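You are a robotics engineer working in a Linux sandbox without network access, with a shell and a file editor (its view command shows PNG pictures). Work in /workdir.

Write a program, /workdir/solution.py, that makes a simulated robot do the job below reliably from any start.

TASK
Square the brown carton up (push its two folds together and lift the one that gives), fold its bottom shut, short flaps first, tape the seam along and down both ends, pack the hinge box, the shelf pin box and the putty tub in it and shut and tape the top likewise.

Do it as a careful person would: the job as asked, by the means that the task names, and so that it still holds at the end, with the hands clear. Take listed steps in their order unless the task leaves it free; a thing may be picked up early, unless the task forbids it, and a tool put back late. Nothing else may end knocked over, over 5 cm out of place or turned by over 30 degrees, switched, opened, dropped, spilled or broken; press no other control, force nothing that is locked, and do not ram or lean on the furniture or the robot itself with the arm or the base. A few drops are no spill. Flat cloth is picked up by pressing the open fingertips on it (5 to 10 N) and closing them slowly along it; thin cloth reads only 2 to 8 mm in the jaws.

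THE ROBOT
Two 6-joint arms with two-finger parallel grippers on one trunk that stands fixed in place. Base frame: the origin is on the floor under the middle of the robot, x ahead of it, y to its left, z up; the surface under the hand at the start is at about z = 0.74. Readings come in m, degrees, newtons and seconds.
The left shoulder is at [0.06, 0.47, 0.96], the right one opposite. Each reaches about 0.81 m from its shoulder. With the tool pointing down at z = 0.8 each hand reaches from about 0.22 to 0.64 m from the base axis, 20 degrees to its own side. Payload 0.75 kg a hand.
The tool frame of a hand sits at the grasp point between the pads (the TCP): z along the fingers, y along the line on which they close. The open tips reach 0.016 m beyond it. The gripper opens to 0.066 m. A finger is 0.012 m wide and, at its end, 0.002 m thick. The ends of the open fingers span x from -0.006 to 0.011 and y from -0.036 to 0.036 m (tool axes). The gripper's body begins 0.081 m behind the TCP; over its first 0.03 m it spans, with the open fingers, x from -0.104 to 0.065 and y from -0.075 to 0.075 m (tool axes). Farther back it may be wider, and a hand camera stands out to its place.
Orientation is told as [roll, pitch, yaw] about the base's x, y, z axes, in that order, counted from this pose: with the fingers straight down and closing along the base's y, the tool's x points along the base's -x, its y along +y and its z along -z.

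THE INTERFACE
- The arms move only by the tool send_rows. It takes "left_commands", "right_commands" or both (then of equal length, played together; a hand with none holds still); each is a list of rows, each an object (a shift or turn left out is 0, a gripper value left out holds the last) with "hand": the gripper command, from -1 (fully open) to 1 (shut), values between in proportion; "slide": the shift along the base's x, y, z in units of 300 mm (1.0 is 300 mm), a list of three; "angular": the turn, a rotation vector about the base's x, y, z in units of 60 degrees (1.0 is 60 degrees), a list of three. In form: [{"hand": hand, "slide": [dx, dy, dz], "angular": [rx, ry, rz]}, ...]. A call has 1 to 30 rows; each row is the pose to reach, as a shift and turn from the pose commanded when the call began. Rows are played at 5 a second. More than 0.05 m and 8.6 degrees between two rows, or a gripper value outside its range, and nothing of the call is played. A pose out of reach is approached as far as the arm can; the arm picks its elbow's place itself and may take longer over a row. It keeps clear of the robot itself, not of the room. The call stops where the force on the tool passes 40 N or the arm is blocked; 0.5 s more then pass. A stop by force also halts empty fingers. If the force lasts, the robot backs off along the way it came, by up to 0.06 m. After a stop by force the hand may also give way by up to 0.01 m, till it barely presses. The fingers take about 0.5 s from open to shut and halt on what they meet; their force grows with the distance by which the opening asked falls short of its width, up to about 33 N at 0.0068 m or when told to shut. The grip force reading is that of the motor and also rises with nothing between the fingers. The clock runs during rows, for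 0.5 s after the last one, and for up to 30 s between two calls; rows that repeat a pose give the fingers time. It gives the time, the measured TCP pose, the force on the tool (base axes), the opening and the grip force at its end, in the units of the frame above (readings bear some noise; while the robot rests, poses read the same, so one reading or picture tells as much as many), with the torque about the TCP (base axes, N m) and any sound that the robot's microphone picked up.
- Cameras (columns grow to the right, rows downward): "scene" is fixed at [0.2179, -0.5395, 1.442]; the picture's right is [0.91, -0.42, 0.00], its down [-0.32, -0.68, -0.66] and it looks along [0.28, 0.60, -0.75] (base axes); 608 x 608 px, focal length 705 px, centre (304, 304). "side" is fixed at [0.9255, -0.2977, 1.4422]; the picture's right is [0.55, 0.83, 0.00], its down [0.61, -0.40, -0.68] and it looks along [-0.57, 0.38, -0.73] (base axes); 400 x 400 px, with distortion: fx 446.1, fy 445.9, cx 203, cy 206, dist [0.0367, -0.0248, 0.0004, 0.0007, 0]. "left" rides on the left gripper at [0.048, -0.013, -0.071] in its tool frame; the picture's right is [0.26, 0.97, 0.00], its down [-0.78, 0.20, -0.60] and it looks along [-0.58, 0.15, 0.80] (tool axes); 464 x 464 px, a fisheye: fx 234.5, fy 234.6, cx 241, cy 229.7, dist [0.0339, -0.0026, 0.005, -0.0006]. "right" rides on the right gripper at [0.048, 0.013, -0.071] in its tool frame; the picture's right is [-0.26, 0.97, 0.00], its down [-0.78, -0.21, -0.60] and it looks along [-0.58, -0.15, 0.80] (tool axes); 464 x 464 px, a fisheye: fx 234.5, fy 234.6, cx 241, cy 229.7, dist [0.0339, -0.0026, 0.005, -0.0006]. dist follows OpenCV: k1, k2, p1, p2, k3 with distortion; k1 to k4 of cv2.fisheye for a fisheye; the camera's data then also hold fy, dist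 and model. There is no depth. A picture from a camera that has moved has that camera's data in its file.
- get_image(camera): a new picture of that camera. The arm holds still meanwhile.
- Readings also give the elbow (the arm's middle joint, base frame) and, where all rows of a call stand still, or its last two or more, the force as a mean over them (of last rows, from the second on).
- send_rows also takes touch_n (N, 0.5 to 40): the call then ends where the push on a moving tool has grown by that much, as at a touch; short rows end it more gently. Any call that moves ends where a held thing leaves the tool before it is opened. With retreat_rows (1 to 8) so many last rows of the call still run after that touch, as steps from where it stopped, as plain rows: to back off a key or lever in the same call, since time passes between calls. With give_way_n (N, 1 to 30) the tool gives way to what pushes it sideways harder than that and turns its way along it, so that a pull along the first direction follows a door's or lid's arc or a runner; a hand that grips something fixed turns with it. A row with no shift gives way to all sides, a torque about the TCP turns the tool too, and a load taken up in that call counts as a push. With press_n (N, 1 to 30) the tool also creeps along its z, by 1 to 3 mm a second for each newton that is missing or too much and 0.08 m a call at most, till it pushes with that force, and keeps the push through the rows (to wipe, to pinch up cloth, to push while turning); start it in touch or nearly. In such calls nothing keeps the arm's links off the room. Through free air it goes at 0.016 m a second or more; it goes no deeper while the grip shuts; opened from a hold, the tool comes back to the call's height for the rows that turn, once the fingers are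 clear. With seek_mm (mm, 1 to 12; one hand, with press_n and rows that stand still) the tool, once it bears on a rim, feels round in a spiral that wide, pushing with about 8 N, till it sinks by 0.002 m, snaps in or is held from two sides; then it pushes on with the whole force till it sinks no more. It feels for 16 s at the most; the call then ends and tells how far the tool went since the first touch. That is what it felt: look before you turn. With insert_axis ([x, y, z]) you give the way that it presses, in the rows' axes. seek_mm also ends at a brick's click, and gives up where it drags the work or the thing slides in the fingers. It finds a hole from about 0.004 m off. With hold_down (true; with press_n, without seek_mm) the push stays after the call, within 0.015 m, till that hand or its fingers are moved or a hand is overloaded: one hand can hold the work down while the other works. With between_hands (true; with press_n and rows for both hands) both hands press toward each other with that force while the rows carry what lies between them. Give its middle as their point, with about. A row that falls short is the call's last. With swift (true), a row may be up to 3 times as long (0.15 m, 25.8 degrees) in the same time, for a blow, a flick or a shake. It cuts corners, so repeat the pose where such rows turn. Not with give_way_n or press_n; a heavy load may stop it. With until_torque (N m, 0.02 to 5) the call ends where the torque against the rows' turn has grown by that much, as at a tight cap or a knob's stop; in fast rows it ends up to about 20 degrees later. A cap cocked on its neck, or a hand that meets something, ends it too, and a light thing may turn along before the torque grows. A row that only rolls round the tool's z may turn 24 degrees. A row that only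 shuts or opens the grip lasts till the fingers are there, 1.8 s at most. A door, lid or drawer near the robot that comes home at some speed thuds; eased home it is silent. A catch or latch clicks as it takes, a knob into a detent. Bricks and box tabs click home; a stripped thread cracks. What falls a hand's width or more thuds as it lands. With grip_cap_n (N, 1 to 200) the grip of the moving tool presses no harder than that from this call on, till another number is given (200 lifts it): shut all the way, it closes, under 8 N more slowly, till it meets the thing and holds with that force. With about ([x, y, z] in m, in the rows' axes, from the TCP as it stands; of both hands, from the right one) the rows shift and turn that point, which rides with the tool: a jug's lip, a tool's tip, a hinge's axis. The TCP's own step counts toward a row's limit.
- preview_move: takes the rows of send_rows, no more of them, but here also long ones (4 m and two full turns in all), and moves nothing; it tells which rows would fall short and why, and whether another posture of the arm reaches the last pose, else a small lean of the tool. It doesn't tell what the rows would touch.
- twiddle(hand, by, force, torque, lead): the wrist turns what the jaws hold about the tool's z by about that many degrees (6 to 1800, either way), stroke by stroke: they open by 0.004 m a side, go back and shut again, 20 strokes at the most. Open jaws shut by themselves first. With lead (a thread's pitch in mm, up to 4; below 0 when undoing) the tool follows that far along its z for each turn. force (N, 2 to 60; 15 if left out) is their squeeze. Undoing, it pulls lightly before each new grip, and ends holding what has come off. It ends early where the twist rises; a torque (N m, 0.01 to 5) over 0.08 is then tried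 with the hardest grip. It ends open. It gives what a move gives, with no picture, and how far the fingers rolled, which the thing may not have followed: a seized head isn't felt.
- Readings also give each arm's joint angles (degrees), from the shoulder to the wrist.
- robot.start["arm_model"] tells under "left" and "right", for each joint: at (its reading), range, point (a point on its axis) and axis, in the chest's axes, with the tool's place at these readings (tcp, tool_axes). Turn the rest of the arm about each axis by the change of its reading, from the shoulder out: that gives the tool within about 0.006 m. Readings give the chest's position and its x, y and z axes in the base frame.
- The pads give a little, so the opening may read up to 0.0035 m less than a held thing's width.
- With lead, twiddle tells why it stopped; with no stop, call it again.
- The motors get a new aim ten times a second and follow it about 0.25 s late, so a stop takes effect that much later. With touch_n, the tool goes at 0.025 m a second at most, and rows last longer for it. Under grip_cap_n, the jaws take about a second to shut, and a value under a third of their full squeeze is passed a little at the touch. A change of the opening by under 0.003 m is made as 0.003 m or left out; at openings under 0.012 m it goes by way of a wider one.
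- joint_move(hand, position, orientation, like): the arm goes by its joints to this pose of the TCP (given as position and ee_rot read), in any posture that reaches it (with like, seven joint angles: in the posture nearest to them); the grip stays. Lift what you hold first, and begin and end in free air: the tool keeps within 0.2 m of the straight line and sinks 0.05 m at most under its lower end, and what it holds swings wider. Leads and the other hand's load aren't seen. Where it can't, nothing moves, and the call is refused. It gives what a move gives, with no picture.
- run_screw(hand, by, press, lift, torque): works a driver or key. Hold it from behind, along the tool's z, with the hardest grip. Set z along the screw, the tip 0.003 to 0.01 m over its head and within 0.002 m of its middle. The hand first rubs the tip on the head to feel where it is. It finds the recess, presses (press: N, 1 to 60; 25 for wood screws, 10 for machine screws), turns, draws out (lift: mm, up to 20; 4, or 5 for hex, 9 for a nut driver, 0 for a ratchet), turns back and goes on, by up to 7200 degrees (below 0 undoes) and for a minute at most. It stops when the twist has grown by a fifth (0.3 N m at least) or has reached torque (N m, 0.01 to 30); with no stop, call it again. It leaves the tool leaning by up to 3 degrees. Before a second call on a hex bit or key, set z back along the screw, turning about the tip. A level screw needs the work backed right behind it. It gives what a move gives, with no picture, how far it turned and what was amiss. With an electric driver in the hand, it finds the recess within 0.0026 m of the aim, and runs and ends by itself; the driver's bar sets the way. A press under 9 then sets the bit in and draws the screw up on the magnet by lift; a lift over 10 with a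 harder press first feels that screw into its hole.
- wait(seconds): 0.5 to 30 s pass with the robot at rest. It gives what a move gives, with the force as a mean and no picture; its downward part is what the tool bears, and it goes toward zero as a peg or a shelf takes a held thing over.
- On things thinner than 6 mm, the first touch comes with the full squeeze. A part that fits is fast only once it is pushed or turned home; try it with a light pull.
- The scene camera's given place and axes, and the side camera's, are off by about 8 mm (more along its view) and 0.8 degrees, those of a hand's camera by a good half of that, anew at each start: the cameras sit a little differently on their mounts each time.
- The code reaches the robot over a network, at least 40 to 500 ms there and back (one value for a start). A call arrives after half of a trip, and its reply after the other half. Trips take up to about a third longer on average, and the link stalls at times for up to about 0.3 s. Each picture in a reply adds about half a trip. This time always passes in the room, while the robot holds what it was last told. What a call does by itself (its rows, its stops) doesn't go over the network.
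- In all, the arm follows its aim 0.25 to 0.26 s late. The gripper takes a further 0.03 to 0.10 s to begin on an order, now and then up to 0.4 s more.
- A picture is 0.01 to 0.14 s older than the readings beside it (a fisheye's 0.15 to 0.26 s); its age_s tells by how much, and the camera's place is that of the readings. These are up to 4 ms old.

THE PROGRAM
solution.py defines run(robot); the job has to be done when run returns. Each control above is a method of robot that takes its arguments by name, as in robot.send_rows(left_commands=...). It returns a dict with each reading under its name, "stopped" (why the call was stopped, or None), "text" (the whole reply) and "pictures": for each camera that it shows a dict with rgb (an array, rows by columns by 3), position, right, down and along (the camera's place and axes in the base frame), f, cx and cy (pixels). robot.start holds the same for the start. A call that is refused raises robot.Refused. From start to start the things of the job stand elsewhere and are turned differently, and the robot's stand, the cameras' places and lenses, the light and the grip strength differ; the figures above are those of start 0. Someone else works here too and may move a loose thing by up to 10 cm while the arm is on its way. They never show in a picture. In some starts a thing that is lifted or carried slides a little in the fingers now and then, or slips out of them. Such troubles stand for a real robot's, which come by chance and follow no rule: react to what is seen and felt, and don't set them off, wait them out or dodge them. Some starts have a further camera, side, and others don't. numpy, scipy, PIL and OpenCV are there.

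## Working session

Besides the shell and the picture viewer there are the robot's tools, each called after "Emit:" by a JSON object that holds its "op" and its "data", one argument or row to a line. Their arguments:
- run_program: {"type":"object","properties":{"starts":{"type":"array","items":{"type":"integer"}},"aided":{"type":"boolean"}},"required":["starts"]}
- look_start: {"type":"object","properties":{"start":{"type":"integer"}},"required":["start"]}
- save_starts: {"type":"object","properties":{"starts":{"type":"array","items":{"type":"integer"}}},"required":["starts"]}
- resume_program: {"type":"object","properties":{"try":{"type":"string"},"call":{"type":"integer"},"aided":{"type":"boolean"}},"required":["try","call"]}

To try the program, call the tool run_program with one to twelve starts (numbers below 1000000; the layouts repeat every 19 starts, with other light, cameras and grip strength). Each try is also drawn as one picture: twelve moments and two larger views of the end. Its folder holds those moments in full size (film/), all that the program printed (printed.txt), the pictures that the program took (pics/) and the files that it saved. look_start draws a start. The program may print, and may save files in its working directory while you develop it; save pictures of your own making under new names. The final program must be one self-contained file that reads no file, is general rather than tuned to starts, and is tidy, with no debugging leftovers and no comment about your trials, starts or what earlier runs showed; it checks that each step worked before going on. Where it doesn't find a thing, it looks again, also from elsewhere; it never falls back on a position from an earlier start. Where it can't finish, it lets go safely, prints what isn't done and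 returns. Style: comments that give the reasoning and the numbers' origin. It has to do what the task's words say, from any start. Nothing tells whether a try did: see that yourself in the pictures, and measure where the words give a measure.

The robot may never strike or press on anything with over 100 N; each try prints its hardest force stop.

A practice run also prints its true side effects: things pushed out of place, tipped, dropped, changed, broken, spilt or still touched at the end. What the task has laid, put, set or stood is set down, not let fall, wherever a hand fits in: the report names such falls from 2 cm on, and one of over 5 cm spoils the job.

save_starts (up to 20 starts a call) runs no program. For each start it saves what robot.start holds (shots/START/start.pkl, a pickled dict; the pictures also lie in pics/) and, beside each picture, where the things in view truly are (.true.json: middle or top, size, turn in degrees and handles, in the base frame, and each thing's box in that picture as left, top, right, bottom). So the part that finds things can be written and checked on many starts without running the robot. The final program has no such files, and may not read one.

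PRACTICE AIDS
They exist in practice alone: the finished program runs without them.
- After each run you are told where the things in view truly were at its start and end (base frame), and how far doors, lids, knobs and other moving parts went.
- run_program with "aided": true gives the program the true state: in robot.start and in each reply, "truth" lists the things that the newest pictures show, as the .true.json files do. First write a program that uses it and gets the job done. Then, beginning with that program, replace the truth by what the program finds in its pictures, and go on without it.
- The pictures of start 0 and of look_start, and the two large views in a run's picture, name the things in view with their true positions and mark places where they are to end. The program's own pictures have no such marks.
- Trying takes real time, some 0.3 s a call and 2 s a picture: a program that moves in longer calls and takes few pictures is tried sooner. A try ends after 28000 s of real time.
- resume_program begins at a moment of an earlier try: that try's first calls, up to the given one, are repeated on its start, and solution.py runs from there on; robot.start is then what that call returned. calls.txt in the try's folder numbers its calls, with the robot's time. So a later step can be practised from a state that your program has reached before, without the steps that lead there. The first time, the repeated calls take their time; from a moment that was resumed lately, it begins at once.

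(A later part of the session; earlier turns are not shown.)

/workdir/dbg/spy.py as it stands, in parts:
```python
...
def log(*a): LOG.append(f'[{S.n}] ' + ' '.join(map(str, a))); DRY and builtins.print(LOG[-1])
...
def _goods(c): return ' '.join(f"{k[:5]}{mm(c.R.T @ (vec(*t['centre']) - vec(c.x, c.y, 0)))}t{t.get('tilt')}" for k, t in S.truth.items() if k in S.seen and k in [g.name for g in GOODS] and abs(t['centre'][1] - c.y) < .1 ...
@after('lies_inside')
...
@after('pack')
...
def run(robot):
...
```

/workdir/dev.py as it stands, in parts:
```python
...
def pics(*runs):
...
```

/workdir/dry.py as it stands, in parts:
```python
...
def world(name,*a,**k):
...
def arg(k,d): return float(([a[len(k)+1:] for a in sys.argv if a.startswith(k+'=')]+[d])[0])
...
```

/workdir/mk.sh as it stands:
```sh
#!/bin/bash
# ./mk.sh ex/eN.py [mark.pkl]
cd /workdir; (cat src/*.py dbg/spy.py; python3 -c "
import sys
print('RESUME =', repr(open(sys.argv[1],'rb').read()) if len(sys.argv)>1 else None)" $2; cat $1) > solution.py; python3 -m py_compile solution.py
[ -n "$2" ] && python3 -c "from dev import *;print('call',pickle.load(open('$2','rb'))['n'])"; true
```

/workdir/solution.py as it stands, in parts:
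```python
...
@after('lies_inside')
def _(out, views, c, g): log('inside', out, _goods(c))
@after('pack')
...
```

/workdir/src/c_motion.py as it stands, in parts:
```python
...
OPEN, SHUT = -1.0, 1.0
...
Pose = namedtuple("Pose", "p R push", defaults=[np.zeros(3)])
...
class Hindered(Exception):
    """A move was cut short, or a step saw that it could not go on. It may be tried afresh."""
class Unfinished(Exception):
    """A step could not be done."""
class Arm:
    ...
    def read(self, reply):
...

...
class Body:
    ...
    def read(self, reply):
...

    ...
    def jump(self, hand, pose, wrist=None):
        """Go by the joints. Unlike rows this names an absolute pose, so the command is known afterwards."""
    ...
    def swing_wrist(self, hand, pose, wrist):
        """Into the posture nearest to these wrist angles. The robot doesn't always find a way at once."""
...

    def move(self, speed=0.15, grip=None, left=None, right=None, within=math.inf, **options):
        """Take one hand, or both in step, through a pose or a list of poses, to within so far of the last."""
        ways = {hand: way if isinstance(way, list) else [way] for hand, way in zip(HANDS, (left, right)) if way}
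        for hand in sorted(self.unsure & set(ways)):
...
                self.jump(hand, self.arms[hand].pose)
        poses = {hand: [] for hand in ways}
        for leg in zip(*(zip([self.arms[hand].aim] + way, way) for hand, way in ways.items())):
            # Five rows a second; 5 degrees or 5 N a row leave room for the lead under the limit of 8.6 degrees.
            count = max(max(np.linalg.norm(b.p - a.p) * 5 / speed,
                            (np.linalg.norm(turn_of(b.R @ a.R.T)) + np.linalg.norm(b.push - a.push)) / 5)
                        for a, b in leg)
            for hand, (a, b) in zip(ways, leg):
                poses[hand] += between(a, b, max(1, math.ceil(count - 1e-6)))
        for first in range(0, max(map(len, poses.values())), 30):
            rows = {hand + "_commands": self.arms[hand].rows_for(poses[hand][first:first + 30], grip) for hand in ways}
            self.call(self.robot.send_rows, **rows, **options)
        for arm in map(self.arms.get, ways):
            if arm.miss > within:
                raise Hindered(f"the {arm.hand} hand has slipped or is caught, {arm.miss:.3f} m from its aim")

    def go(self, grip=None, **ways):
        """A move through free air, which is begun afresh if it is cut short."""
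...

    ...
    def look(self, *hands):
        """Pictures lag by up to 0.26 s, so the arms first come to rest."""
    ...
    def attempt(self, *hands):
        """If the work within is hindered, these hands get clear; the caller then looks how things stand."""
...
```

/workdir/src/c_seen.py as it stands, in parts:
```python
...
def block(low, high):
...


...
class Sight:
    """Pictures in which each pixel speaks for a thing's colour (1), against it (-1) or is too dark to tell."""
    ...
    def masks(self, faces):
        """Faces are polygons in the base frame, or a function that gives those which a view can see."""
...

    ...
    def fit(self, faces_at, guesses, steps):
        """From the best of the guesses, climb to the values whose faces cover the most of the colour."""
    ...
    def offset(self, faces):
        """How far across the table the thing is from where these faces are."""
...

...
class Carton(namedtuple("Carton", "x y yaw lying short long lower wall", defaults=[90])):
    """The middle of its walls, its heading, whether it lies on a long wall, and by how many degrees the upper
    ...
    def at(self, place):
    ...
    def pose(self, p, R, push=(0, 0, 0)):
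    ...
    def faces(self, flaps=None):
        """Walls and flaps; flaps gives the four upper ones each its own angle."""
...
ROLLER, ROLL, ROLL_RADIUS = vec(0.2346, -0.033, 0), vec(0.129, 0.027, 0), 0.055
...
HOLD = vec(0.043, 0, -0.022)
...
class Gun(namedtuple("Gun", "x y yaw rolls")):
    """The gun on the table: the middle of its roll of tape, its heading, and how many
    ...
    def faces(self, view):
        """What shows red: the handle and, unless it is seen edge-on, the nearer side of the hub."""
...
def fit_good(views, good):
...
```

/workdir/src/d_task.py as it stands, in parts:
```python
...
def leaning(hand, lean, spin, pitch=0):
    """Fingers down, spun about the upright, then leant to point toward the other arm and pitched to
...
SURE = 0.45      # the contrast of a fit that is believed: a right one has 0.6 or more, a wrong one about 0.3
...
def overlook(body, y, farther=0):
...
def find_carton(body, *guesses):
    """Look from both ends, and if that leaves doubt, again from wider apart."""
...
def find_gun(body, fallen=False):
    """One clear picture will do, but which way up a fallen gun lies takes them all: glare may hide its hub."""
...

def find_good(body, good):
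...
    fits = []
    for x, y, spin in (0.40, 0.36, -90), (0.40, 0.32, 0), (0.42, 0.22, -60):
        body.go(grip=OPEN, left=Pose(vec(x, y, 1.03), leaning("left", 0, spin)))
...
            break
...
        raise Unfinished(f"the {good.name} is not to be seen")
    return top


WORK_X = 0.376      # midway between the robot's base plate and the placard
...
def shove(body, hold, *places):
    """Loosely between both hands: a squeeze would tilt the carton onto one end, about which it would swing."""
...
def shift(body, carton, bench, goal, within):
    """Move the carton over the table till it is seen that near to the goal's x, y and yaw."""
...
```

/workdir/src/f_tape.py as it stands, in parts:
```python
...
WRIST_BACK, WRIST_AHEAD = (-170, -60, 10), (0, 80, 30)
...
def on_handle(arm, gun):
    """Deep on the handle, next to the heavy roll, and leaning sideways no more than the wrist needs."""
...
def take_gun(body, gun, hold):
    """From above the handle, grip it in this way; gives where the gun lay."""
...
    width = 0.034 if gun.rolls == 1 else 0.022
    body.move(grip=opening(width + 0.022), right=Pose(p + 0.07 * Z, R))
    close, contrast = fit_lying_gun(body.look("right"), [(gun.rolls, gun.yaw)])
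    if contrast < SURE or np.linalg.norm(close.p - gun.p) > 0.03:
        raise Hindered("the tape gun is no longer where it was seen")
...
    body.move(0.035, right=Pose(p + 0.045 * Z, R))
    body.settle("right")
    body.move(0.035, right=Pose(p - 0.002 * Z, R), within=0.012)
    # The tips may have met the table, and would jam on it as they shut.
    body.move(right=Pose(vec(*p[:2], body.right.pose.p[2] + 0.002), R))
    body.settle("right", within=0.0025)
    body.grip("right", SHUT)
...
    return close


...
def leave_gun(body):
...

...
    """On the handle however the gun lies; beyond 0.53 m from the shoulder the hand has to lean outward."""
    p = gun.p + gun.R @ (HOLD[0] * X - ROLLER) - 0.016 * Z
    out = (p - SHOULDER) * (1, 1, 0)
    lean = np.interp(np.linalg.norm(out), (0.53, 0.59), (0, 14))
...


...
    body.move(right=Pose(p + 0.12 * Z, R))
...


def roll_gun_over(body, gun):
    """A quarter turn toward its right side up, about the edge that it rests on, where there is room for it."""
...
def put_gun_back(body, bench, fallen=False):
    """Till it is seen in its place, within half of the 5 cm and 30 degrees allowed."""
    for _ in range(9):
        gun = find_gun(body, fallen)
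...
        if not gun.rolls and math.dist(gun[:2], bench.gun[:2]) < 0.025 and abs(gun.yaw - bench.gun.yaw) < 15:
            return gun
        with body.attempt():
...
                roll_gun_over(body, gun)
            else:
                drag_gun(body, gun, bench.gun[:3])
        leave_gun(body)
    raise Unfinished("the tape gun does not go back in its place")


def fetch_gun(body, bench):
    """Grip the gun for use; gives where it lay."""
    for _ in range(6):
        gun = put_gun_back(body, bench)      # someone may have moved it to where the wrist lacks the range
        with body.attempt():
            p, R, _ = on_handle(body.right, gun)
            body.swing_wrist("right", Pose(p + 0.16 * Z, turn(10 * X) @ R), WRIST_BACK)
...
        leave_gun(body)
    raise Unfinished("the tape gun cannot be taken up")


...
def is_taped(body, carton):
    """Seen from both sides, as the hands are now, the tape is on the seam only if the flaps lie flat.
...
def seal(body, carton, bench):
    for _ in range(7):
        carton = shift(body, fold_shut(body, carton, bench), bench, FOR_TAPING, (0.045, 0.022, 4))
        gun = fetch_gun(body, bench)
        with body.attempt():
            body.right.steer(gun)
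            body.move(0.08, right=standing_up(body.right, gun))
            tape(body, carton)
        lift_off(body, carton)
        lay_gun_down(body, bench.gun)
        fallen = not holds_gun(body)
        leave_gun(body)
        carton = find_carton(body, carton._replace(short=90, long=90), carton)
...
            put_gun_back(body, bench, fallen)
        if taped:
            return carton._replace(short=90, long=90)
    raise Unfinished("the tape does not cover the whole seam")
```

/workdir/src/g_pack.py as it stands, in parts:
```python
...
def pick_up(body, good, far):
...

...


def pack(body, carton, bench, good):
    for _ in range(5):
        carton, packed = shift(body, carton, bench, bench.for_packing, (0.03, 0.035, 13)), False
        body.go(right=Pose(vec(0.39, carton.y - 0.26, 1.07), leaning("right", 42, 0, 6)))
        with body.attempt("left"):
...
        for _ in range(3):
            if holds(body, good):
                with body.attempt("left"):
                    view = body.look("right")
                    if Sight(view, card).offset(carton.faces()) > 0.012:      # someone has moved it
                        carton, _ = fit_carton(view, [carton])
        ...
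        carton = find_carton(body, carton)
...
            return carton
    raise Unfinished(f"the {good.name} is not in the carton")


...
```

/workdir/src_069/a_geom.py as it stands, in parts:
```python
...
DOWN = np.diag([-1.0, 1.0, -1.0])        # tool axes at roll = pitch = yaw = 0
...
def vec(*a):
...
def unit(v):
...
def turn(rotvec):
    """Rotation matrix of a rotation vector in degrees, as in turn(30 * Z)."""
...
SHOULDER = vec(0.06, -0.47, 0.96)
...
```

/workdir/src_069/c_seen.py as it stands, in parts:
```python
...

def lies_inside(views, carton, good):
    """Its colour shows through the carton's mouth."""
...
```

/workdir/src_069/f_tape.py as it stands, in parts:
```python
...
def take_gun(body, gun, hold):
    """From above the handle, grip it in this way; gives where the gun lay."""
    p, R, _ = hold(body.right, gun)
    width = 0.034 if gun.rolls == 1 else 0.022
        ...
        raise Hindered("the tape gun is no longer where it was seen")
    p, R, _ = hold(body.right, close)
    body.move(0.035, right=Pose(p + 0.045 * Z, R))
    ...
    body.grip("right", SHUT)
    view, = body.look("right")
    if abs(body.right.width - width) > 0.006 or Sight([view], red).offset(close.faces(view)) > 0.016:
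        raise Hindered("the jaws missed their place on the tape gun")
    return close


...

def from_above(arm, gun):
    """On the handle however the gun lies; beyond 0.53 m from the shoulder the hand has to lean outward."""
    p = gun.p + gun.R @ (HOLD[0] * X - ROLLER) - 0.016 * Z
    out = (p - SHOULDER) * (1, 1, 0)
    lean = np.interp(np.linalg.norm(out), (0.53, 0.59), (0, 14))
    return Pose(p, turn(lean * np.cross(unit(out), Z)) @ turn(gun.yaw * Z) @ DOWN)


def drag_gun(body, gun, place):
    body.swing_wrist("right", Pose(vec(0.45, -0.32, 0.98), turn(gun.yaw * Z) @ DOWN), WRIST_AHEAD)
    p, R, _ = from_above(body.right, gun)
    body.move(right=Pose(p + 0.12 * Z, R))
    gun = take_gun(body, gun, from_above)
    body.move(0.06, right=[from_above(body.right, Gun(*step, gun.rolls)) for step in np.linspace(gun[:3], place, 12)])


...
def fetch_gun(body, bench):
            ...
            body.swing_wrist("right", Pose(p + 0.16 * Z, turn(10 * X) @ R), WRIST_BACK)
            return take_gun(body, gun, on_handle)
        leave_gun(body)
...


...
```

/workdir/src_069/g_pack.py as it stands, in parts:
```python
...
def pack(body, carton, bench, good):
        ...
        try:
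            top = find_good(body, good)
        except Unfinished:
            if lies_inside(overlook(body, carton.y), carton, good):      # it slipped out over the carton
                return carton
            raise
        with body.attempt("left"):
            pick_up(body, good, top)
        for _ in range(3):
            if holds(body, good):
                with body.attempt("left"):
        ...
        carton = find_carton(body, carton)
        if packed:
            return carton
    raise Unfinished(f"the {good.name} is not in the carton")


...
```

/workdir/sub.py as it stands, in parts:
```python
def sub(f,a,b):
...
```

```bash
cd /workdir && python3 - <<'E'
from sub import sub
sub('f_','''    view, = body.look("right")
    if abs(body.right.width - width) > 0.006 or Sight([view], red).offset(close.faces(view)) > 0.016:
        raise Hindered("the jaws missed their place on the tape gun")
''','''    if abs(body.right.width - width) > 0.006:
        raise Hindered("the jaws missed the tape gun's handle")
''')
sub('f_','''def from_above(arm, gun):
    """On the handle however the gun lies; beyond 0.53 m from the shoulder the hand has to lean outward."""
    p = gun.p + gun.R @ (HOLD[0] * X - ROLLER) - 0.016 * Z
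    out = (p - SHOULDER) * (1, 1, 0)
    lean = np.interp(np.linalg.norm(out), (0.53, 0.59), (0, 14))
    return Pose(p, turn(lean * np.cross(unit(out), Z)) @ turn(gun.yaw * Z) @ DOWN)


def drag_gun(body, gun, place):
    body.swing_wrist("right", Pose(vec(0.45, -0.32, 0.98), turn(gun.yaw * Z) @ DOWN), WRIST_AHEAD)
    p, R, _ = from_above(body.right, gun)
    body.move(right=Pose(p + 0.12 * Z, R))
    gun = take_gun(body, gun, from_above)
    body.move(0.06, right=[from_above(body.right, Gun(*step, gun.rolls)) for step in np.linspace(gun[:3], place, 12)])
''','''def from_above(gun, spin):
    """On the handle however the gun lies; beyond 0.53 m from the shoulder the hand has to lean outward."""
    p = gun.p + gun.R @ (HOLD[0] * X - ROLLER) - 0.016 * Z
    out = (p - SHOULDER) * (1, 1, 0)
    lean = np.interp(np.linalg.norm(out), (0.53, 0.59), (0, 14))
    return Pose(p, turn(lean * np.cross(unit(out), Z)) @ turn((gun.yaw + spin) * Z) @ DOWN)


def drag_gun(body, gun, place, spin=0):
    body.swing_wrist("right", Pose(vec(0.45, -0.32, 0.98), turn((gun.yaw + spin) * Z) @ DOWN), WRIST_AHEAD)
    p, R, _ = from_above(gun, spin)
    body.move(right=Pose(p + 0.12 * Z, R))
    gun = take_gun(body, gun, lambda seen: from_above(seen, spin))
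    body.move(0.06, right=[from_above(Gun(*step, gun.rolls), spin) for step in np.linspace(gun[:3], place, 12)])
''')
sub('f_','p, R, _ = hold(body.right, gun)','p, R, _ = hold(gun)')
sub('f_','p, R, _ = hold(body.right, close)','p, R, _ = hold(close)')
sub('f_','return take_gun(body, gun, on_handle)','return take_gun(body, gun, lambda seen: on_handle(body.right, seen))')
sub('f_','''            if gun.rolls:
                fallen = True
                roll_gun_over(body, gun)
''','''            if abs(gun.yaw - 20) > 130:
                # Beyond the range of the hand's roll: gripped the other way round, it is turned part of the way.
                drag_gun(body, gun, (0.44, -0.32, 20 + 80 * np.sign(gun.yaw)), spin=180)
            elif gun.rolls:
                roll_gun_over(body, gun)
''')
sub('f_','''        gun = find_gun(body, fallen)
        if not gun.rolls and''','''        gun = find_gun(body, fallen)
        fallen = fallen or gun.rolls > 0
        if not gun.rolls and''')
sub('f_','''        put_gun_back(body, bench, fallen)
        carton = find_carton(body, carton._replace(short=90, long=90), carton)
        if is_taped(body, carton):
            return carton._replace(short=90, long=90)
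''','''        carton = find_carton(body, carton._replace(short=90, long=90), carton)
        taped = is_taped(body, carton)
        with suppress(Unfinished):      # only a next stroke depends on this
            if fallen:      # the gripper needs 0.1 m of room round the handle
                carton = shift(body, carton, bench, vec(WORK_X, 0.07, 0), (0.04, 0.02, 15))
            put_gun_back(body, bench, fallen)
        if taped:
            return carton._replace(short=90, long=90)
''')
sub('c_m','''            self.jump(hand, self.arms[hand].pose)
''','''            with suppress(Hindered):      # next to the robot's body it is refused; rows still lead away
                self.jump(hand, self.arms[hand].pose)
''')
sub('d_','''def find_good(body, good):
    for x, y, spin in (0.40, 0.36, -90), (0.40, 0.32, 0), (0.42, 0.22, -60):
        body.go(grip=OPEN, left=Pose(vec(x, y, 1.03), leaning("left", 0, spin)))
        top, contrast = fit_good(body.look("left"), good)
        if contrast > SURE:
            return top
    raise Unfinished(f"the {good.name} is not to be seen")
''','''def find_good(body, good):
    """The blue marks on the table fit the hinge box with up to 0.6, so only a better fit ends the search early."""
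    fits = []
    for x, y, spin in (0.40, 0.36, -90), (0.40, 0.32, 0), (0.42, 0.22, -60):
        body.go(grip=OPEN, left=Pose(vec(x, y, 1.03), leaning("left", 0, spin)))
        fits.append(fit_good(body.look("left"), good))
        top, contrast = max(fits, key=lambda fit: fit[1])
        if contrast > 0.65:
            break
    if contrast < SURE:
        raise Unfinished(f"the {good.name} is not to be seen")
    return top
''')
s=open('src/c_seen.py').read(); i=s.index('def lies_inside'); open('src/c_seen.py','w').write(s[:i])
sub('g_','''def pack(body, carton, bench, good):
    for _ in range(5):''','''def lies_inside(body, carton, good):
    """Seen from above, its colour fills a patch of the carton's floor."""
    body.go(left=carton.pose(vec(0.01, 0.02, 0.12), leaning("left", 22, 0, 10)))
    sight = Sight(body.look("left"), lambda rgb: good.colour(rgb / rgb.max(2, keepdims=True).clip(0.2)))      # in the shade
    mask, = sight.masks(carton.rim + block(vec(-0.07, -0.105, -0.1), vec(0.07, 0.105, -0.04)) @ carton.R.T)
    return np.sum(cv2.erode(sight.votes[0], None)[mask > 0] > 0.5) > 100


def pack(body, carton, bench, good):
    for _ in range(5):''')
sub('g_','''        try:
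            top = find_good(body, good)
        except Unfinished:
            if lies_inside(overlook(body, carton.y), carton, good):      # it slipped out over the carton
                return carton
            raise
        with body.attempt("left"):
            pick_up(body, good, top)
''','''        with body.attempt("left"):
            pick_up(body, good, find_good(body, good))
''')
sub('g_','''        if packed:
''','''        if lies_inside(body, carton, good) or packed:
''')
s=open('dbg/spy.py').read().replace("def _(out, views, c, g): log('inside', out, _goods(c))","def _(out, b, c, g): S.pics[-1]['carton'] = tuple(c); out or log('NOT inside', _goods(c))"); open('dbg/spy.py','w').write(s)
E
sed -n 120,200p dbg/spy.py; cat dry.py t34.py; cat lg2.py
```

```text
_init = Body.__init__
def _i(b, robot): _init(b, robot); S.body = b
Body.__init__ = _i
_run = run
def run(robot):
    global S, M
    S = Spy(robot); S.note(robot.start)
    try:
        if 'main' in globals():
            b = Body(S)
            if RESUME:
                M = pickle.loads(RESUME); S.n = M['n']; S.truth = {**M['truth'], **S.truth}; b.unsure = set()
                for h in HANDS: b.arms[h].__dict__.update(M['arms'][h])
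                b.read(robot.start)
            main(b)
        else: _run(S)
    except Exception as e: log('EXC', repr(e), [f'{f.name}:{f.lineno}' for f in traceback.extract_tb(e.__traceback__)][1:])
    finally:
        if not DRY:
            pickle.dump(S.pics, open('pics.pkl', 'wb')); pickle.dump(S.calls, open('calls.pkl', 'wb')); open('log.txt', 'w').write('\n'.join(LOG) + '\n'); builtins.print(LOG[-1])
"""kinematic dry run of solution.py: python3 dry.py [-v]"""
import sys,pickle,copy
from scipy.spatial import cKDTree
exec(compile(open('/workdir/solution.py').read(),'solution.py','exec'))
DRY=True; print=builtins.print; _cf=Arm.command_for
def axes(z,y):
    z=unit(z); y=unit(y-z*(z@y)); return np.stack([np.cross(y,z),y,z],1)
def box(lo,hi,d=.008):
    g=[np.linspace(a,b,max(2,int((b-a)/d)+2)) for a,b in zip(lo,hi)]
    P=np.stack(np.meshgrid(*g,indexing='ij'),-1); m=np.ones(P.shape[:3],bool); m[1:-1,1:-1,1:-1]=0; return P[m]
BODY={'rail':box((-.025,-.075,.095),(.025,.075,.125)),'bracket':np.r_[box((-.10,-.025,.105),(-.06,.025,.15)),box((-.12,-.025,.125),(-.03,.025,.155))],'cam':box((.025,-.025,.09),(.065,.025,.115)),'wrist':box((-.035,-.035,.125),(.035,.035,.24),.014)}
def cloud(a,w):
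    p,R=forward(a.hand,a.goal+a.error[:6]); out=dict(BODY)
    out['finger']=np.array([(x,s*y,h) for h in np.arange(0,.091,.0075) for s in (1,-1) for x in np.linspace(max(-.002-.385*h,-.032),min(.009+.25*h,.03),4) for y in (w/2+.087*h,w/2+min(.003+.385*h,.025))])
    out={k:p+(v*(1,1,-1)+TIP*Z)@R.T for k,v in out.items()}
    q=a.goal; e=(SHOULDER+UPPER_ARM*(turn(q[0]*Z)@turn((q[1]+ELBOW_KINK-90)*Y))[:,0])*(1,-SIDE[a.hand],1); wr=p-WRIST_TO_TCP*R[:,2]
    F=axes(e-wr,Z+.01*X); out['fore']=wr+box((-.03,-.03,0),(.03,.03,.33),.02)@F.T
    if np.linalg.norm(a.point)>.1:
        G=R@a.frame; r=p+R@a.point; t=np.linspace(0,6.28,30)
        g=np.r_[box((-.06,-.011,-.015),(.06,.011,.015)),box((.222,-.045,-.027),(.247,-.005,.027)),*[np.c_[.129+.055*np.cos(t),.027+.055*np.sin(t),0*t+z] for z in (-.027,0,.027)]]
        out['gun']=r+(g-ROLLER)@G.T
    return out
def carton_cloud(rim,short=None,long=None):
    short=rim.short if short is None else short; long=rim.long if long is None else long
    P=[box((-.0785,-.1135,TABLE-rim.rim[2] if not rim.lying else -.178),(.0785,.1135,0),.005)]; P[0]=P[0][(abs(P[0][:,0])>.078)|(abs(P[0][:,1])>.113)]
    for s in (1,-1):
        for r in np.linspace(0,.076,14):
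            P+=[np.array([(s*(.077-r*sin(long)),y,r*cos(long)) for y in np.linspace(-.107,.107,40)]),np.array([(x,s*(.112-r*sin(short)),r*cos(short)-.0035) for x in np.linspace(-.072,.072,28)])]
    return rim.rim+np.concatenate(P)@rim.R.T
WORLD={}
def world(name,*a,**k):
    if not a: WORLD.pop(name,0)
    else: WORLD[name]=cKDTree(carton_cloud(*a,**k) if name=='carton' else box(*a))
GYAW=float(([a[2:] for a in sys.argv if a[:2]=='g=']+[8])[0]); FLATC=vec(.38,float(([a[2:] for a in sys.argv if a[:2]=='y=']+[-.02])[0]),0); import warnings; warnings.simplefilter('ignore')
world('goods',(.22,FLATC[1]+.279,.74),(.56,.46,.792)); world('roll',(.3,-.45,.74),(.5,FLATC[1]-.213,.798))
lg={}; W={'left':.066,'right':.066}; last={}
def note(k,v,lim):
    if v<lim: lg[k]=min(lg.get(k,9e9),v)
def check(a,pose):
    q0=a.goal; out=_cf(a,pose); q=a.goal; h=a.hand[0].upper()
    qc=inverse(a.hand,*out,q)
    note(h+' elbow',min(q[2],qc[2]),42); note(h+' q6',abs(q[4]),10); note(h+' -step',-np.abs(q-q0).max()*(not fake.jumping),-22)
    for i,m in enumerate(np.minimum(q-JOINT_MIN,JOINT_MAX-q)):
        if i!=2: note(f'{h} lim{(1,2,4,5,6,7)[i]}',m,9)
    fake.clouds[a.hand].append(copy.copy(a))
    return out
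Arm.command_for=check
class Fake:
    Refused=RuntimeError; jumping=False
    def __init__(s): s.start=pickle.load(open('shots/0/start.pkl','rb')); s.clouds={h:[] for h in HANDS}; s.t=0; s.start['truth']=None
    def reply(s,arms=None):
        r={'stopped':None}
        for h in HANDS:
            q=arms[h]['goal'] if arms else S.body.arms[h].goal; p,R=forward(h,q)
            r.update({h+'_position':p,h+'_ee_rot':Rotation.from_matrix(R@DOWN).as_euler('xyz',degrees=True),h+'_joint angles':np.insert(q,2,0),h+'_wrist_force':[0,0,0],h+'_moment':R[:,2]*getattr(s,'M',0),h+'_width':max(W[h],getattr(s,'held',0) if h=='left' else .022)})
        return r
    def scan(s):
        n=max(map(len,s.clouds.values())); s.t+=n/5+.7
        for i in sorted({*range(0,n,2),n-1}):
            C={h:cloud(s.clouds[h][i] if len(s.clouds[h])>i else S.body.arms[h],W[h]) for h in HANDS}
            T=cKDTree(np.concatenate(list(C['right'].values())))
            for k,P in C['left'].items(): note('hands:'+k,T.query(P,distance_upper_bound=.03)[0].min()*1000,22)
            for h in HANDS:
                if not s.clouds[h]: continue
                for k,P in C[h].items():
                    t=h[0].upper()+k+'/'
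                    if k!='finger': note(t+'table',(P[:,2].min()-TABLE)*1000,12)
                    note(t+'plate',np.maximum(P[:,0]-.17,P[:,2]-.83).min()*1000,12)
                    note(t+'placard',np.maximum(.61+(P[:,2]-.74)*.3-P[:,0],np.maximum(abs(P[:,1])-.26,P[:,2]-1.02)).min()*1000,12)
                    for w,T in WORLD.items():
                        if k!='finger' and not (k=='gun' and (w=='roll' or 'tape' in where(3))): note(t+w,T.query(P,distance_upper_bound=.02)[0].min()*1000,9)
        if lg or '-v' in sys.argv:
            print(f'<{S.n+1}>',where(4).split('<',2)[2],', '.join(f'{k} {v:.0f}' for k,v in lg.items()),*([h[0].upper()+i3(a.goal) for h,a in S.body.arms.items() if s.clouds[h]] if '-v' in sys.argv else []))
        lg.clear(); s.clouds={h:[] for h in HANDS}
    def send_rows(s,**k):
        for h in HANDS:
            rows=k.get(h+'_commands',[]); prev=(np.zeros(3),np.eye(3))
            for r in rows:
                now=(vec(*r['slide'])*.3,turn(vec(*r['angular'])*60))
                note(h+' -rowmm',-np.linalg.norm(now[0]-prev[0])*1000,-47); note(h+' -rowdeg',-np.linalg.norm(turn_of(now[1]@prev[1].T)),-8.2); prev=now
                if 'hand' in r: W[h]=float(np.clip(.03-.04*r['hand'],0,.066))
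        s.scan(); return s.reply()
    def joint_move(s,**k): lg.pop(k['hand'][0].upper()+' -step',0); s.scan(); s.t+=3; return s.reply()
    def wait(s,seconds): s.t+=seconds; return s.reply()
    def get_image(s,camera): return {'pictures':s.start['pictures']}
fake=Fake()
if RESUME: fake.start.update(fake.reply(pickle.loads(RESUME)['arms']))
def arg(k,d): return float(([a[len(k)+1:] for a in sys.argv if a.startswith(k+'=')]+[d])[0])
def survey(b):
    for x,y,z,*t in SURVEY: b.move(**{h: Pose(vec(x, SIDE[h] * y, z), leaning(h, *t)) for h in HANDS})
    return Carton(arg('x',.38),FLATC[1]-.075,arg('yaw',0),True,0,0,0,2)
Body.look=lambda b,*h:[type('v',(),{'hand':k}) for k in h]
GUN_STANDS=vec(arg('sx',GUN_STANDS[0]),arg('sy',GUN_STANDS[1])); GUN_HANGS.p[:2]=arg('hx',GUN_HANGS.p[0]),arg('hy',GUN_HANGS.p[1])
class Sight:
    def __init__(s,*a): pass
    def contrast(s,*a): return 1
    def offset(s,*a): return 0
Gun.faces=lambda *a:0
def fit_carton(v,g):
    c=g[0]; k=where(2).split('<')[1].split(':')[0]; world('carton')
    if not c.lying and (c.yaw>30 or c.lower and not c.short): world('carton',c,*((90,90) if c.yaw>30 else ()))
    return c,1
fit_lying_gun=lambda v,w:(Gun(arg('gx',.43),FLATC[1]-arg('gap',.213)-.055,GYAW,0),1)
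fit_held_gun=lambda v,t:(Pose(in_jaws(t,arg('piv',-2),.005).p,in_jaws(t).R),1); on_tape=lambda *a:np.ones(3,bool); lies_inside=lambda *a:True
def fit_good(v,g): fake.held=g.size[1]; return Pose(vec(arg('px',.43)-.085*GOODS.index(g),arg('py',.38),.752+g.size[2]),turn(arg('pyaw',90)*Z)),1
holds_gun=lambda b:W['right']<.03
_os=on_seam
def on_seam(c,*a):
    fake.M=2*(len(a)>5 and abs(a[5])>=arg('tw',26)); return _os(c,*a)

if __name__=='__main__':
    run(fake); print('time',round(fake.t),'calls',S.n)
exec(open('dry.py').read().split("if __name__")[0])
G=Gun(*map(float,sys.argv[1].split(',')[:3]),int(sys.argv[1].split(',')[3])); fit_lying_gun=lambda v,w:(G,1)
def main(b):
    world('roll'); world('carton',Carton(.376,-.012,44,False,90,50,0)); find_gun(b); roll_gun_over(b,G) if G.rolls else drag_gun(b,G,(.41,-.25,8)); leave_gun(b)
run(fake)
"""python3 lg2.py RUN : only anomalies"""
import sys,re,glob
for D in sorted(glob.glob('runs/'+sys.argv[1]+'*')):
    out=[]; L=open(D+'/log.txt').read().splitlines(); n={}
    for l in L:
        q=re.search(r' q(-?[\d.]+)',l); e=re.search(r'err\(([^)]*)\)',l); e=[abs(float(x)) for x in e[1].split()] if e else [0,0,0]
        k=l.split()[1].split(':')[0]; n[k]=n.get(k,0)+1
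        if k in('roll','flat') or 'Done:' in l or 'BARE []' in l or 'Backing off: stopped' in l: continue
        if k=='packed' and not re.search(r'\)t[1-9]',l): continue
        if k=='check' and float(l.split()[-1])>(.35 if 'tape' in l else .52): continue
        if 'gun moved' in l and float(q[1])>.2 and max(e)<9: continue
        if q and float(q[1])>.52 and max(e[:2])<13 and (e[2]<4 or 'find_good' in l): continue
        out.append(l[:125])
    print('==',D[5:],L[-1][:70],*[f'{k}×{n.get(k,0)}' for k,v in dict(square_up=2,shift=4,tip_over=3,fold_shut=6,seal=2,pick_up=3).items() if n.get(k,0)!=v])
    for l in out[:int((sys.argv[2:]+[12])[0])]: print('  ',l)
```

```bash
cd /workdir && ./mk.sh ex/none.py && cat > t34.py <<'E'
exec(open('dry.py').read().split("if __name__")[0])
G=Gun(*map(float,sys.argv[1].split(',')[:3]),int(sys.argv[1].split(',')[3])); fit_lying_gun=lambda v,w:(G,1)
def main(b):
    c=Carton(.376,-.012,44,False,90,50,arg('low',0)); world('roll'); overlook(b,0); shove(b,round_corner,c,c.at((.376,.07,0))); overlook(b,.07)
    world('carton',c.at((.376,.07,0))); find_gun(b); drag_gun(b,G,(.44,-.32,20+80*np.sign(G.yaw)),180) if abs(G.yaw-20)>130 else roll_gun_over(b,G) if G.rolls else drag_gun(b,G,(.41,-.25,8)); leave_gun(b)
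run(fake)
E
python3 dry.py -v | grep lies_inside | cut -c1-200; python3 dry.py -v y=.06 | grep lies_inside | head -1; for a in .378,-.226,-140,0 .4,-.35,170,0; do python3 t34.py $a | cut -c1-170; echo; done
```

```text
<17> drag_gun:5<main:2 Rbracket/carton 3
```

```bash
cd /workdir && python3 t37.py 069 | cut -c1-200; python3 t41.py 069 | cut -c1-200
```

```text
069_start21 69:91.2 77:89.0 86:86.3 96:87.4 109:87.5 [1 2 0] [ 1 -3 -3]
069_start22 70:91.5 78:88.5 87:87.4 95:87.5 112:89.8 [ 1  4 -2] [ 1 -3 -3]
069_start24 71:91.5 79:88.1 89:85.6 97:87.4 111:89.8 [ 1  4 -2] [ 1 -3 -2]
069_start27 73:92.4 81:89.7 94:87.0 103:87.4 120:89.8 [ 2  3 -1] [ 3 -5 -1]
069_start28 68:91.6 76:89.1 85:87.2 93:87.7 106:89.9 [ 0  3 -1] [ 2 -4 -2]
069_start29 73:91.8 81:89.0 91:87.5 100:87.8 113:89.9 [ 1  3 -1] [ 3 -5 -2]
069_start30 68:91.7 76:90.5 86:88.7 94:88.6 108:89.9 [ 1  3 -1] [ 2 -4 -2]
069_start31 73:91.8 81:90.5 94:88.0 105:87.4 122:89.9 [ 1  3 -1] [ 1 -3  0]
69_21 | 103 39/39 57/53->31/29 (2 2 1)(-18 9 -1) | 367 36/40 49/57->26/31 (3 1 2)(-16 8 -1)
69_22 | 106 39/38 57/53->30/28 (3 3 -1)(-16 9 -1) | 345 38/39 52/56->28/29 (3 0 2)(-15 8 -2)
69_24 | 105 42/39 58/54->31/29 (3 2 1)(-15 9 -2) | 346 38/42 52/58->29/30 (3 -0 2)(-14 8 -2)
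69_27 | 114 43/40 59/54->32/29 (1 2 -0)(-16 9 -2) | 373 32/38 50/54->26/28 (4 -1 2)(-21 9 -1)
69_28 | 100 40/41 56/57->30/30 (2 2 -1)(-16 9 -1) | 329 40/40 52/57->28/29 (1 -1 1)(-14 9 -0)
69_29 | 107 43/42 60/57->32/31 (2 3 -3)(-14 10 1) | 328 42/46 55/62->30/32 (2 0 1)(-12 8 1)
69_30 | 102 38/42 55/57->29/31 (4 3 -1)(-14 9 0) | 333 40/42 51/58->28/30 (1 -1 0)(-15 9 0)
69_31 | 116 39/40 57/56->30/30 (3 2 -1)(-13 10 -1)
```

```bash
cd /workdir && sed -i 's/; lies_inside=lambda \*a:True/\n_li=lies_inside\ndef lies_inside(*a):\n    with suppress(AttributeError): _li(*a)\n    return True/' dry.py && python3 dry.py -v | grep lies_inside | cut -c1-200; python3 dry.py -v y=.06 | grep lies_inside | head -1; python3 dry.py | tail -1
```

```text
<155> go:4<lies_inside:2  L(43 28 69 23 76 40)
<169> go:4<lies_inside:2  L(43 28 69 23 76 40)
<183> go:4<lies_inside:2  L(43 28 69 23 76 40)
<155> go:4<lies_inside:2  L(38 21 80 24 74 34)
time 727 calls 261
```

Emit:
{"op": "run_program", "data": {
  "starts": [32,33,34,35,36,37,38,39,27,28],
  "aided": true
}}

```text
start 32: the program ran to its end; ended at 983 s after 496 calls; force stops 0; side effects: none; picture: runs/070_start32/film.png
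truly, at the start (base frame, m): hinge box middle [0.35, 0.285, 0.77], turned 180.0 degrees; brown carton inside top [0.425, -0.095, 0.818], turned 90.0 degrees; shelf pin box middle [0.344, 0.375, 0.767], turned -172.0 degrees; putty tub middle [0.339, 0.46, 0.772], turned -177.0 degrees; brown carton left top flap middle [0.295, -0.13, 0.748], turned to 0.0 degrees (shut 90.0, open 0.0); brown carton left wall middle [0.38, -0.13, 0.748], turned to 2.0 degrees (shut 90.0, open 0.0); brown carton front top flap middle [0.291, -0.095, 0.742], turned to 0.0 degrees (shut 90.0, open 0.0); brown carton back wall middle [0.38, 0.055, 0.751], turned to 178.0 degrees (shut 90.0, open 0.0); brown carton back top flap middle [0.291, 0.055, 0.751], turned to 0.0 degrees (shut 90.0, open 0.0); brown carton left bottom flap middle [0.465, -0.13, 0.748], turned to 0.0 degrees (shut 90.0, open 0.0); brown carton front bottom flap middle [0.469, -0.095, 0.742], turned to 0.0 degrees (shut 90.0, open 0.0); brown carton right top flap middle [0.295, 0.09, 0.744], turned to -0.0 degrees (shut 90.0, open 0.0); brown carton back bottom flap middle [0.469, 0.055, 0.751], turned to 0.0 degrees (shut 90.0, open 0.0); brown carton right bottom flap middle [0.465, 0.09, 0.744], turned to -0.0 degrees (shut 90.0, open 0.0); returns board middle [0.344, 0.37, 0.746], turned -177.0 degrees; red tape gun middle [0.427, -0.349, 0.769], turned 10.0 degrees
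truly, at the end (base frame, m): brown carton middle [0.316, -0.069, 0.792], turned 131.0 degrees; hinge box middle [0.349, 0.039, 0.765], turned -135.0 degrees; brown carton inside top [0.374, -0.019, 0.748], turned 131.0 degrees; shelf pin box middle [0.392, -0.003, 0.758], turned -138.0 degrees; putty tub middle [0.438, -0.049, 0.767], turned -70.0 degrees; brown carton right top flap middle [0.325, 0.037, 0.839], turned to 89.9 degrees (shut 90.0, open 0.0); brown carton right wall middle [0.301, 0.066, 0.792], turned to 89.9 degrees (shut 90.0, open 0.0); brown carton back top flap middle [0.403, 0.007, 0.843], turned to 90.2 degrees (shut 90.0, open 0.0); brown carton front top flap middle [0.344, -0.044, 0.843], turned to 90.2 degrees (shut 90.0, open 0.0); red tape gun middle [0.425, -0.353, 0.769], turned 10.0 degrees; brown carton right bottom flap middle [0.325, 0.037, 0.745], turned to 89.7 degrees (shut 90.0, open 0.0); brown carton back wall middle [0.432, 0.032, 0.792], turned to 90.1 degrees (shut 90.0, open 0.0); returns board middle [0.344, 0.37, 0.746], turned -177.0 degrees; brown carton left top flap middle [0.422, -0.074, 0.839], turned to 89.9 degrees (shut 90.0, open 0.0); brown carton left wall middle [0.447, -0.103, 0.792], turned to 89.9 degrees (shut 90.0, open 0.0); brown carton back bottom flap middle [0.403, 0.007, 0.742], turned to 90.0 degrees (shut 90.0, open 0.0)
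truly, parts that move: brown carton left top flap turns from 90 (shut) to 0 (open) degrees: 0 at the start, 0 to 100.8 on the way, 89.9 at the end; brown carton left wall turns from 90 (shut) to 0 (open) degrees: 2 at the start, 2 to 134.9 on the way, 89.9 at the end; brown carton front top flap turns from 90 (shut) to 0 (open) degrees: 0 at the start, -0.7 to 90.3 on the way, 90.2 at the end; brown carton back wall turns from 90 (shut) to 0 (open) degrees: 178 at the start, 45.1 to 178 on the way, 90.1 at the end; brown carton back top flap turns from 90 (shut) to 0 (open) degrees: 0 at the start, -3.9 to 90.3 on the way, 90.2 at the end; brown carton left bottom flap turns from 90 (shut) to 0 (open) degrees: 0 at the start, 0 to 100.7 on the way, 89.7 at the end; brown carton front bottom flap turns from 90 (shut) to 0 (open) degrees: 0 at the start, 0 to 90.3 on the way, 90 at the end; brown carton right top flap turns from 90 (shut) to 0 (open) degrees: -0 at the start, -0 to 97.5 on the way, 89.9 at the end
[494] PRINT Done: tape the top

start 33: the program ran to its end; ended at 1056 s after 516 calls; force stops 0; side effects: none; picture: runs/070_start33/film.png
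truly, at the start (base frame, m): brown carton middle [0.376, -0.053, 0.742], turned 91.0 degrees; hinge box middle [0.47, 0.385, 0.77], turned -100.0 degrees; brown carton inside top [0.421, -0.052, 0.818], turned 91.0 degrees; shelf pin box middle [0.38, 0.395, 0.767], turned -92.0 degrees; putty tub middle [0.296, 0.405, 0.772], turned -97.0 degrees; brown carton left wall middle [0.377, -0.088, 0.748], turned to 2.0 degrees (shut 90.0, open 0.0); brown carton left top flap middle [0.292, -0.09, 0.748], turned to 0.0 degrees (shut 90.0, open 0.0); brown carton front top flap middle [0.287, -0.055, 0.742], turned to 0.0 degrees (shut 90.0, open 0.0); brown carton left bottom flap middle [0.462, -0.087, 0.748], turned to 0.0 degrees (shut 90.0, open 0.0); brown carton back wall middle [0.373, 0.097, 0.751], turned to 178.0 degrees (shut 90.0, open 0.0); brown carton front bottom flap middle [0.465, -0.051, 0.742], turned to 0.0 degrees (shut 90.0, open 0.0); brown carton back top flap middle [0.284, 0.095, 0.751], turned to 0.0 degrees (shut 90.0, open 0.0); brown carton back bottom flap middle [0.462, 0.099, 0.751], turned to 0.0 degrees (shut 90.0, open 0.0); brown carton right wall middle [0.372, 0.132, 0.744], turned to 2.0 degrees (shut 90.0, open 0.0); brown carton right top flap middle [0.288, 0.13, 0.744], turned to -0.0 degrees (shut 90.0, open 0.0); brown carton right bottom flap middle [0.457, 0.134, 0.744], turned to -0.0 degrees (shut 90.0, open 0.0)
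truly, at the end (base frame, m): brown carton middle [0.324, -0.067, 0.792], turned 133.0 degrees; hinge box middle [0.35, 0.048, 0.765], turned 47.0 degrees; brown carton inside top [0.38, -0.014, 0.748], turned 133.0 degrees; shelf pin box middle [0.396, 0.005, 0.758], turned 44.0 degrees; putty tub middle [0.445, -0.039, 0.767], turned 9.0 degrees; brown carton right top flap middle [0.329, 0.042, 0.839], turned to 89.9 degrees (shut 90.0, open 0.0); brown carton right wall middle [0.302, 0.069, 0.792], turned to 87.6 degrees (shut 90.0, open 0.0); brown carton back top flap middle [0.404, 0.017, 0.843], turned to 90.2 degrees (shut 90.0, open 0.0); red tape gun middle [0.412, -0.301, 0.769], turned -2.0 degrees; brown carton front top flap middle [0.352, -0.041, 0.843], turned to 90.2 degrees (shut 90.0, open 0.0); brown carton right bottom flap middle [0.329, 0.042, 0.745], turned to 89.7 degrees (shut 90.0, open 0.0); brown carton back wall middle [0.432, 0.043, 0.792], turned to 92.4 degrees (shut 90.0, open 0.0); brown carton left top flap middle [0.428, -0.067, 0.839], turned to 89.9 degrees (shut 90.0, open 0.0); brown carton left wall middle [0.455, -0.093, 0.792], turned to 87.6 degrees (shut 90.0, open 0.0); brown carton back bottom flap middle [0.404, 0.016, 0.742], turned to 90.0 degrees (shut 90.0, open 0.0); returns board middle [0.385, 0.394, 0.746], turned -97.0 degrees
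truly, parts that move: brown carton left wall turns from 90 (shut) to 0 (open) degrees: 2 at the start, 2 to 134.9 on the way, 87.6 at the end; brown carton left top flap turns from 90 (shut) to 0 (open) degrees: 0 at the start, 0 to 100.3 on the way, 89.9 at the end; brown carton front top flap turns from 90 (shut) to 0 (open) degrees: 0 at the start, -0.6 to 90.3 on the way, 90.2 at the end; brown carton left bottom flap turns from 90 (shut) to 0 (open) degrees: 0 at the start, 0 to 100.8 on the way, 89.7 at the end; brown carton back wall turns from 90 (shut) to 0 (open) degrees: 178 at the start, 45.1 to 178 on the way, 92.4 at the end; brown carton front bottom flap turns from 90 (shut) to 0 (open) degrees: 0 at the start, -0.2 to 90.3 on the way, 90 at the end; brown carton back top flap turns from 90 (shut) to 0 (open) degrees: 0 at the start, -3.7 to 90.3 on the way, 90.2 at the end; brown carton back bottom flap turns from 90 (shut) to 0 (open) degrees: 0 at the start, -0.2 to 90.3 on the way, 90 at the end
[514] PRINT Done: tape the top

start 34: the program ran to its end; ended at 871 s after 448 calls; force stops 0; side effects: none; picture: runs/070_start34/film.png
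truly, at the start (base frame, m): brown carton middle [0.38, -0.095, 0.742], turned 90.0 degrees; hinge box middle [0.462, 0.351, 0.77], turned -100.0 degrees; brown carton inside top [0.425, -0.095, 0.818], turned 90.0 degrees; shelf pin box middle [0.372, 0.361, 0.767], turned -92.0 degrees; putty tub middle [0.288, 0.372, 0.772], turned -97.0 degrees; brown carton left wall middle [0.38, -0.13, 0.748], turned to 2.0 degrees (shut 90.0, open 0.0); brown carton left top flap middle [0.295, -0.13, 0.748], turned to 0.0 degrees (shut 90.0, open 0.0); brown carton front top flap middle [0.291, -0.095, 0.742], turned to 0.0 degrees (shut 90.0, open 0.0); brown carton left bottom flap middle [0.465, -0.13, 0.748], turned to 0.0 degrees (shut 90.0, open 0.0); brown carton front bottom flap middle [0.469, -0.095, 0.742], turned to 0.0 degrees (shut 90.0, open 0.0); brown carton back wall middle [0.38, 0.055, 0.751], turned to 178.0 degrees (shut 90.0, open 0.0); brown carton back top flap middle [0.291, 0.055, 0.751], turned to 0.0 degrees (shut 90.0, open 0.0); brown carton back bottom flap middle [0.469, 0.055, 0.751], turned to 0.0 degrees (shut 90.0, open 0.0); returns board middle [0.377, 0.361, 0.746], turned -97.0 degrees; red tape gun middle [0.368, -0.348, 0.769], turned 5.0 degrees; carton leaflet middle [0.71, 0.038, 0.873], turned -91.0 degrees
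truly, at the end (base frame, m): brown carton middle [0.325, -0.068, 0.792], turned 134.0 degrees; hinge box middle [0.355, 0.045, 0.765], turned 50.0 degrees; brown carton inside top [0.38, -0.015, 0.748], turned 134.0 degrees; shelf pin box middle [0.402, 0.006, 0.758], turned 43.0 degrees; putty tub middle [0.447, -0.04, 0.767], turned 10.0 degrees; brown carton right top flap middle [0.33, 0.039, 0.839], turned to 89.9 degrees (shut 90.0, open 0.0); brown carton right wall middle [0.303, 0.066, 0.792], turned to 89.9 degrees (shut 90.0, open 0.0); brown carton back top flap middle [0.408, 0.012, 0.843], turned to 90.2 degrees (shut 90.0, open 0.0); brown carton front top flap middle [0.352, -0.041, 0.843], turned to 90.2 degrees (shut 90.0, open 0.0); red tape gun middle [0.373, -0.346, 0.769], turned 5.0 degrees; brown carton back wall middle [0.436, 0.038, 0.792], turned to 90.1 degrees (shut 90.0, open 0.0); brown carton left top flap middle [0.431, -0.068, 0.839], turned to 89.9 degrees (shut 90.0, open 0.0); returns board middle [0.377, 0.361, 0.746], turned -97.0 degrees; brown carton left wall middle [0.458, -0.096, 0.792], turned to 89.9 degrees (shut 90.0, open 0.0); brown carton back bottom flap middle [0.408, 0.012, 0.742], turned to 90.0 degrees (shut 90.0, open 0.0); brown carton front bottom flap middle [0.352, -0.041, 0.742], turned to 90.0 degrees (shut 90.0, open 0.0)
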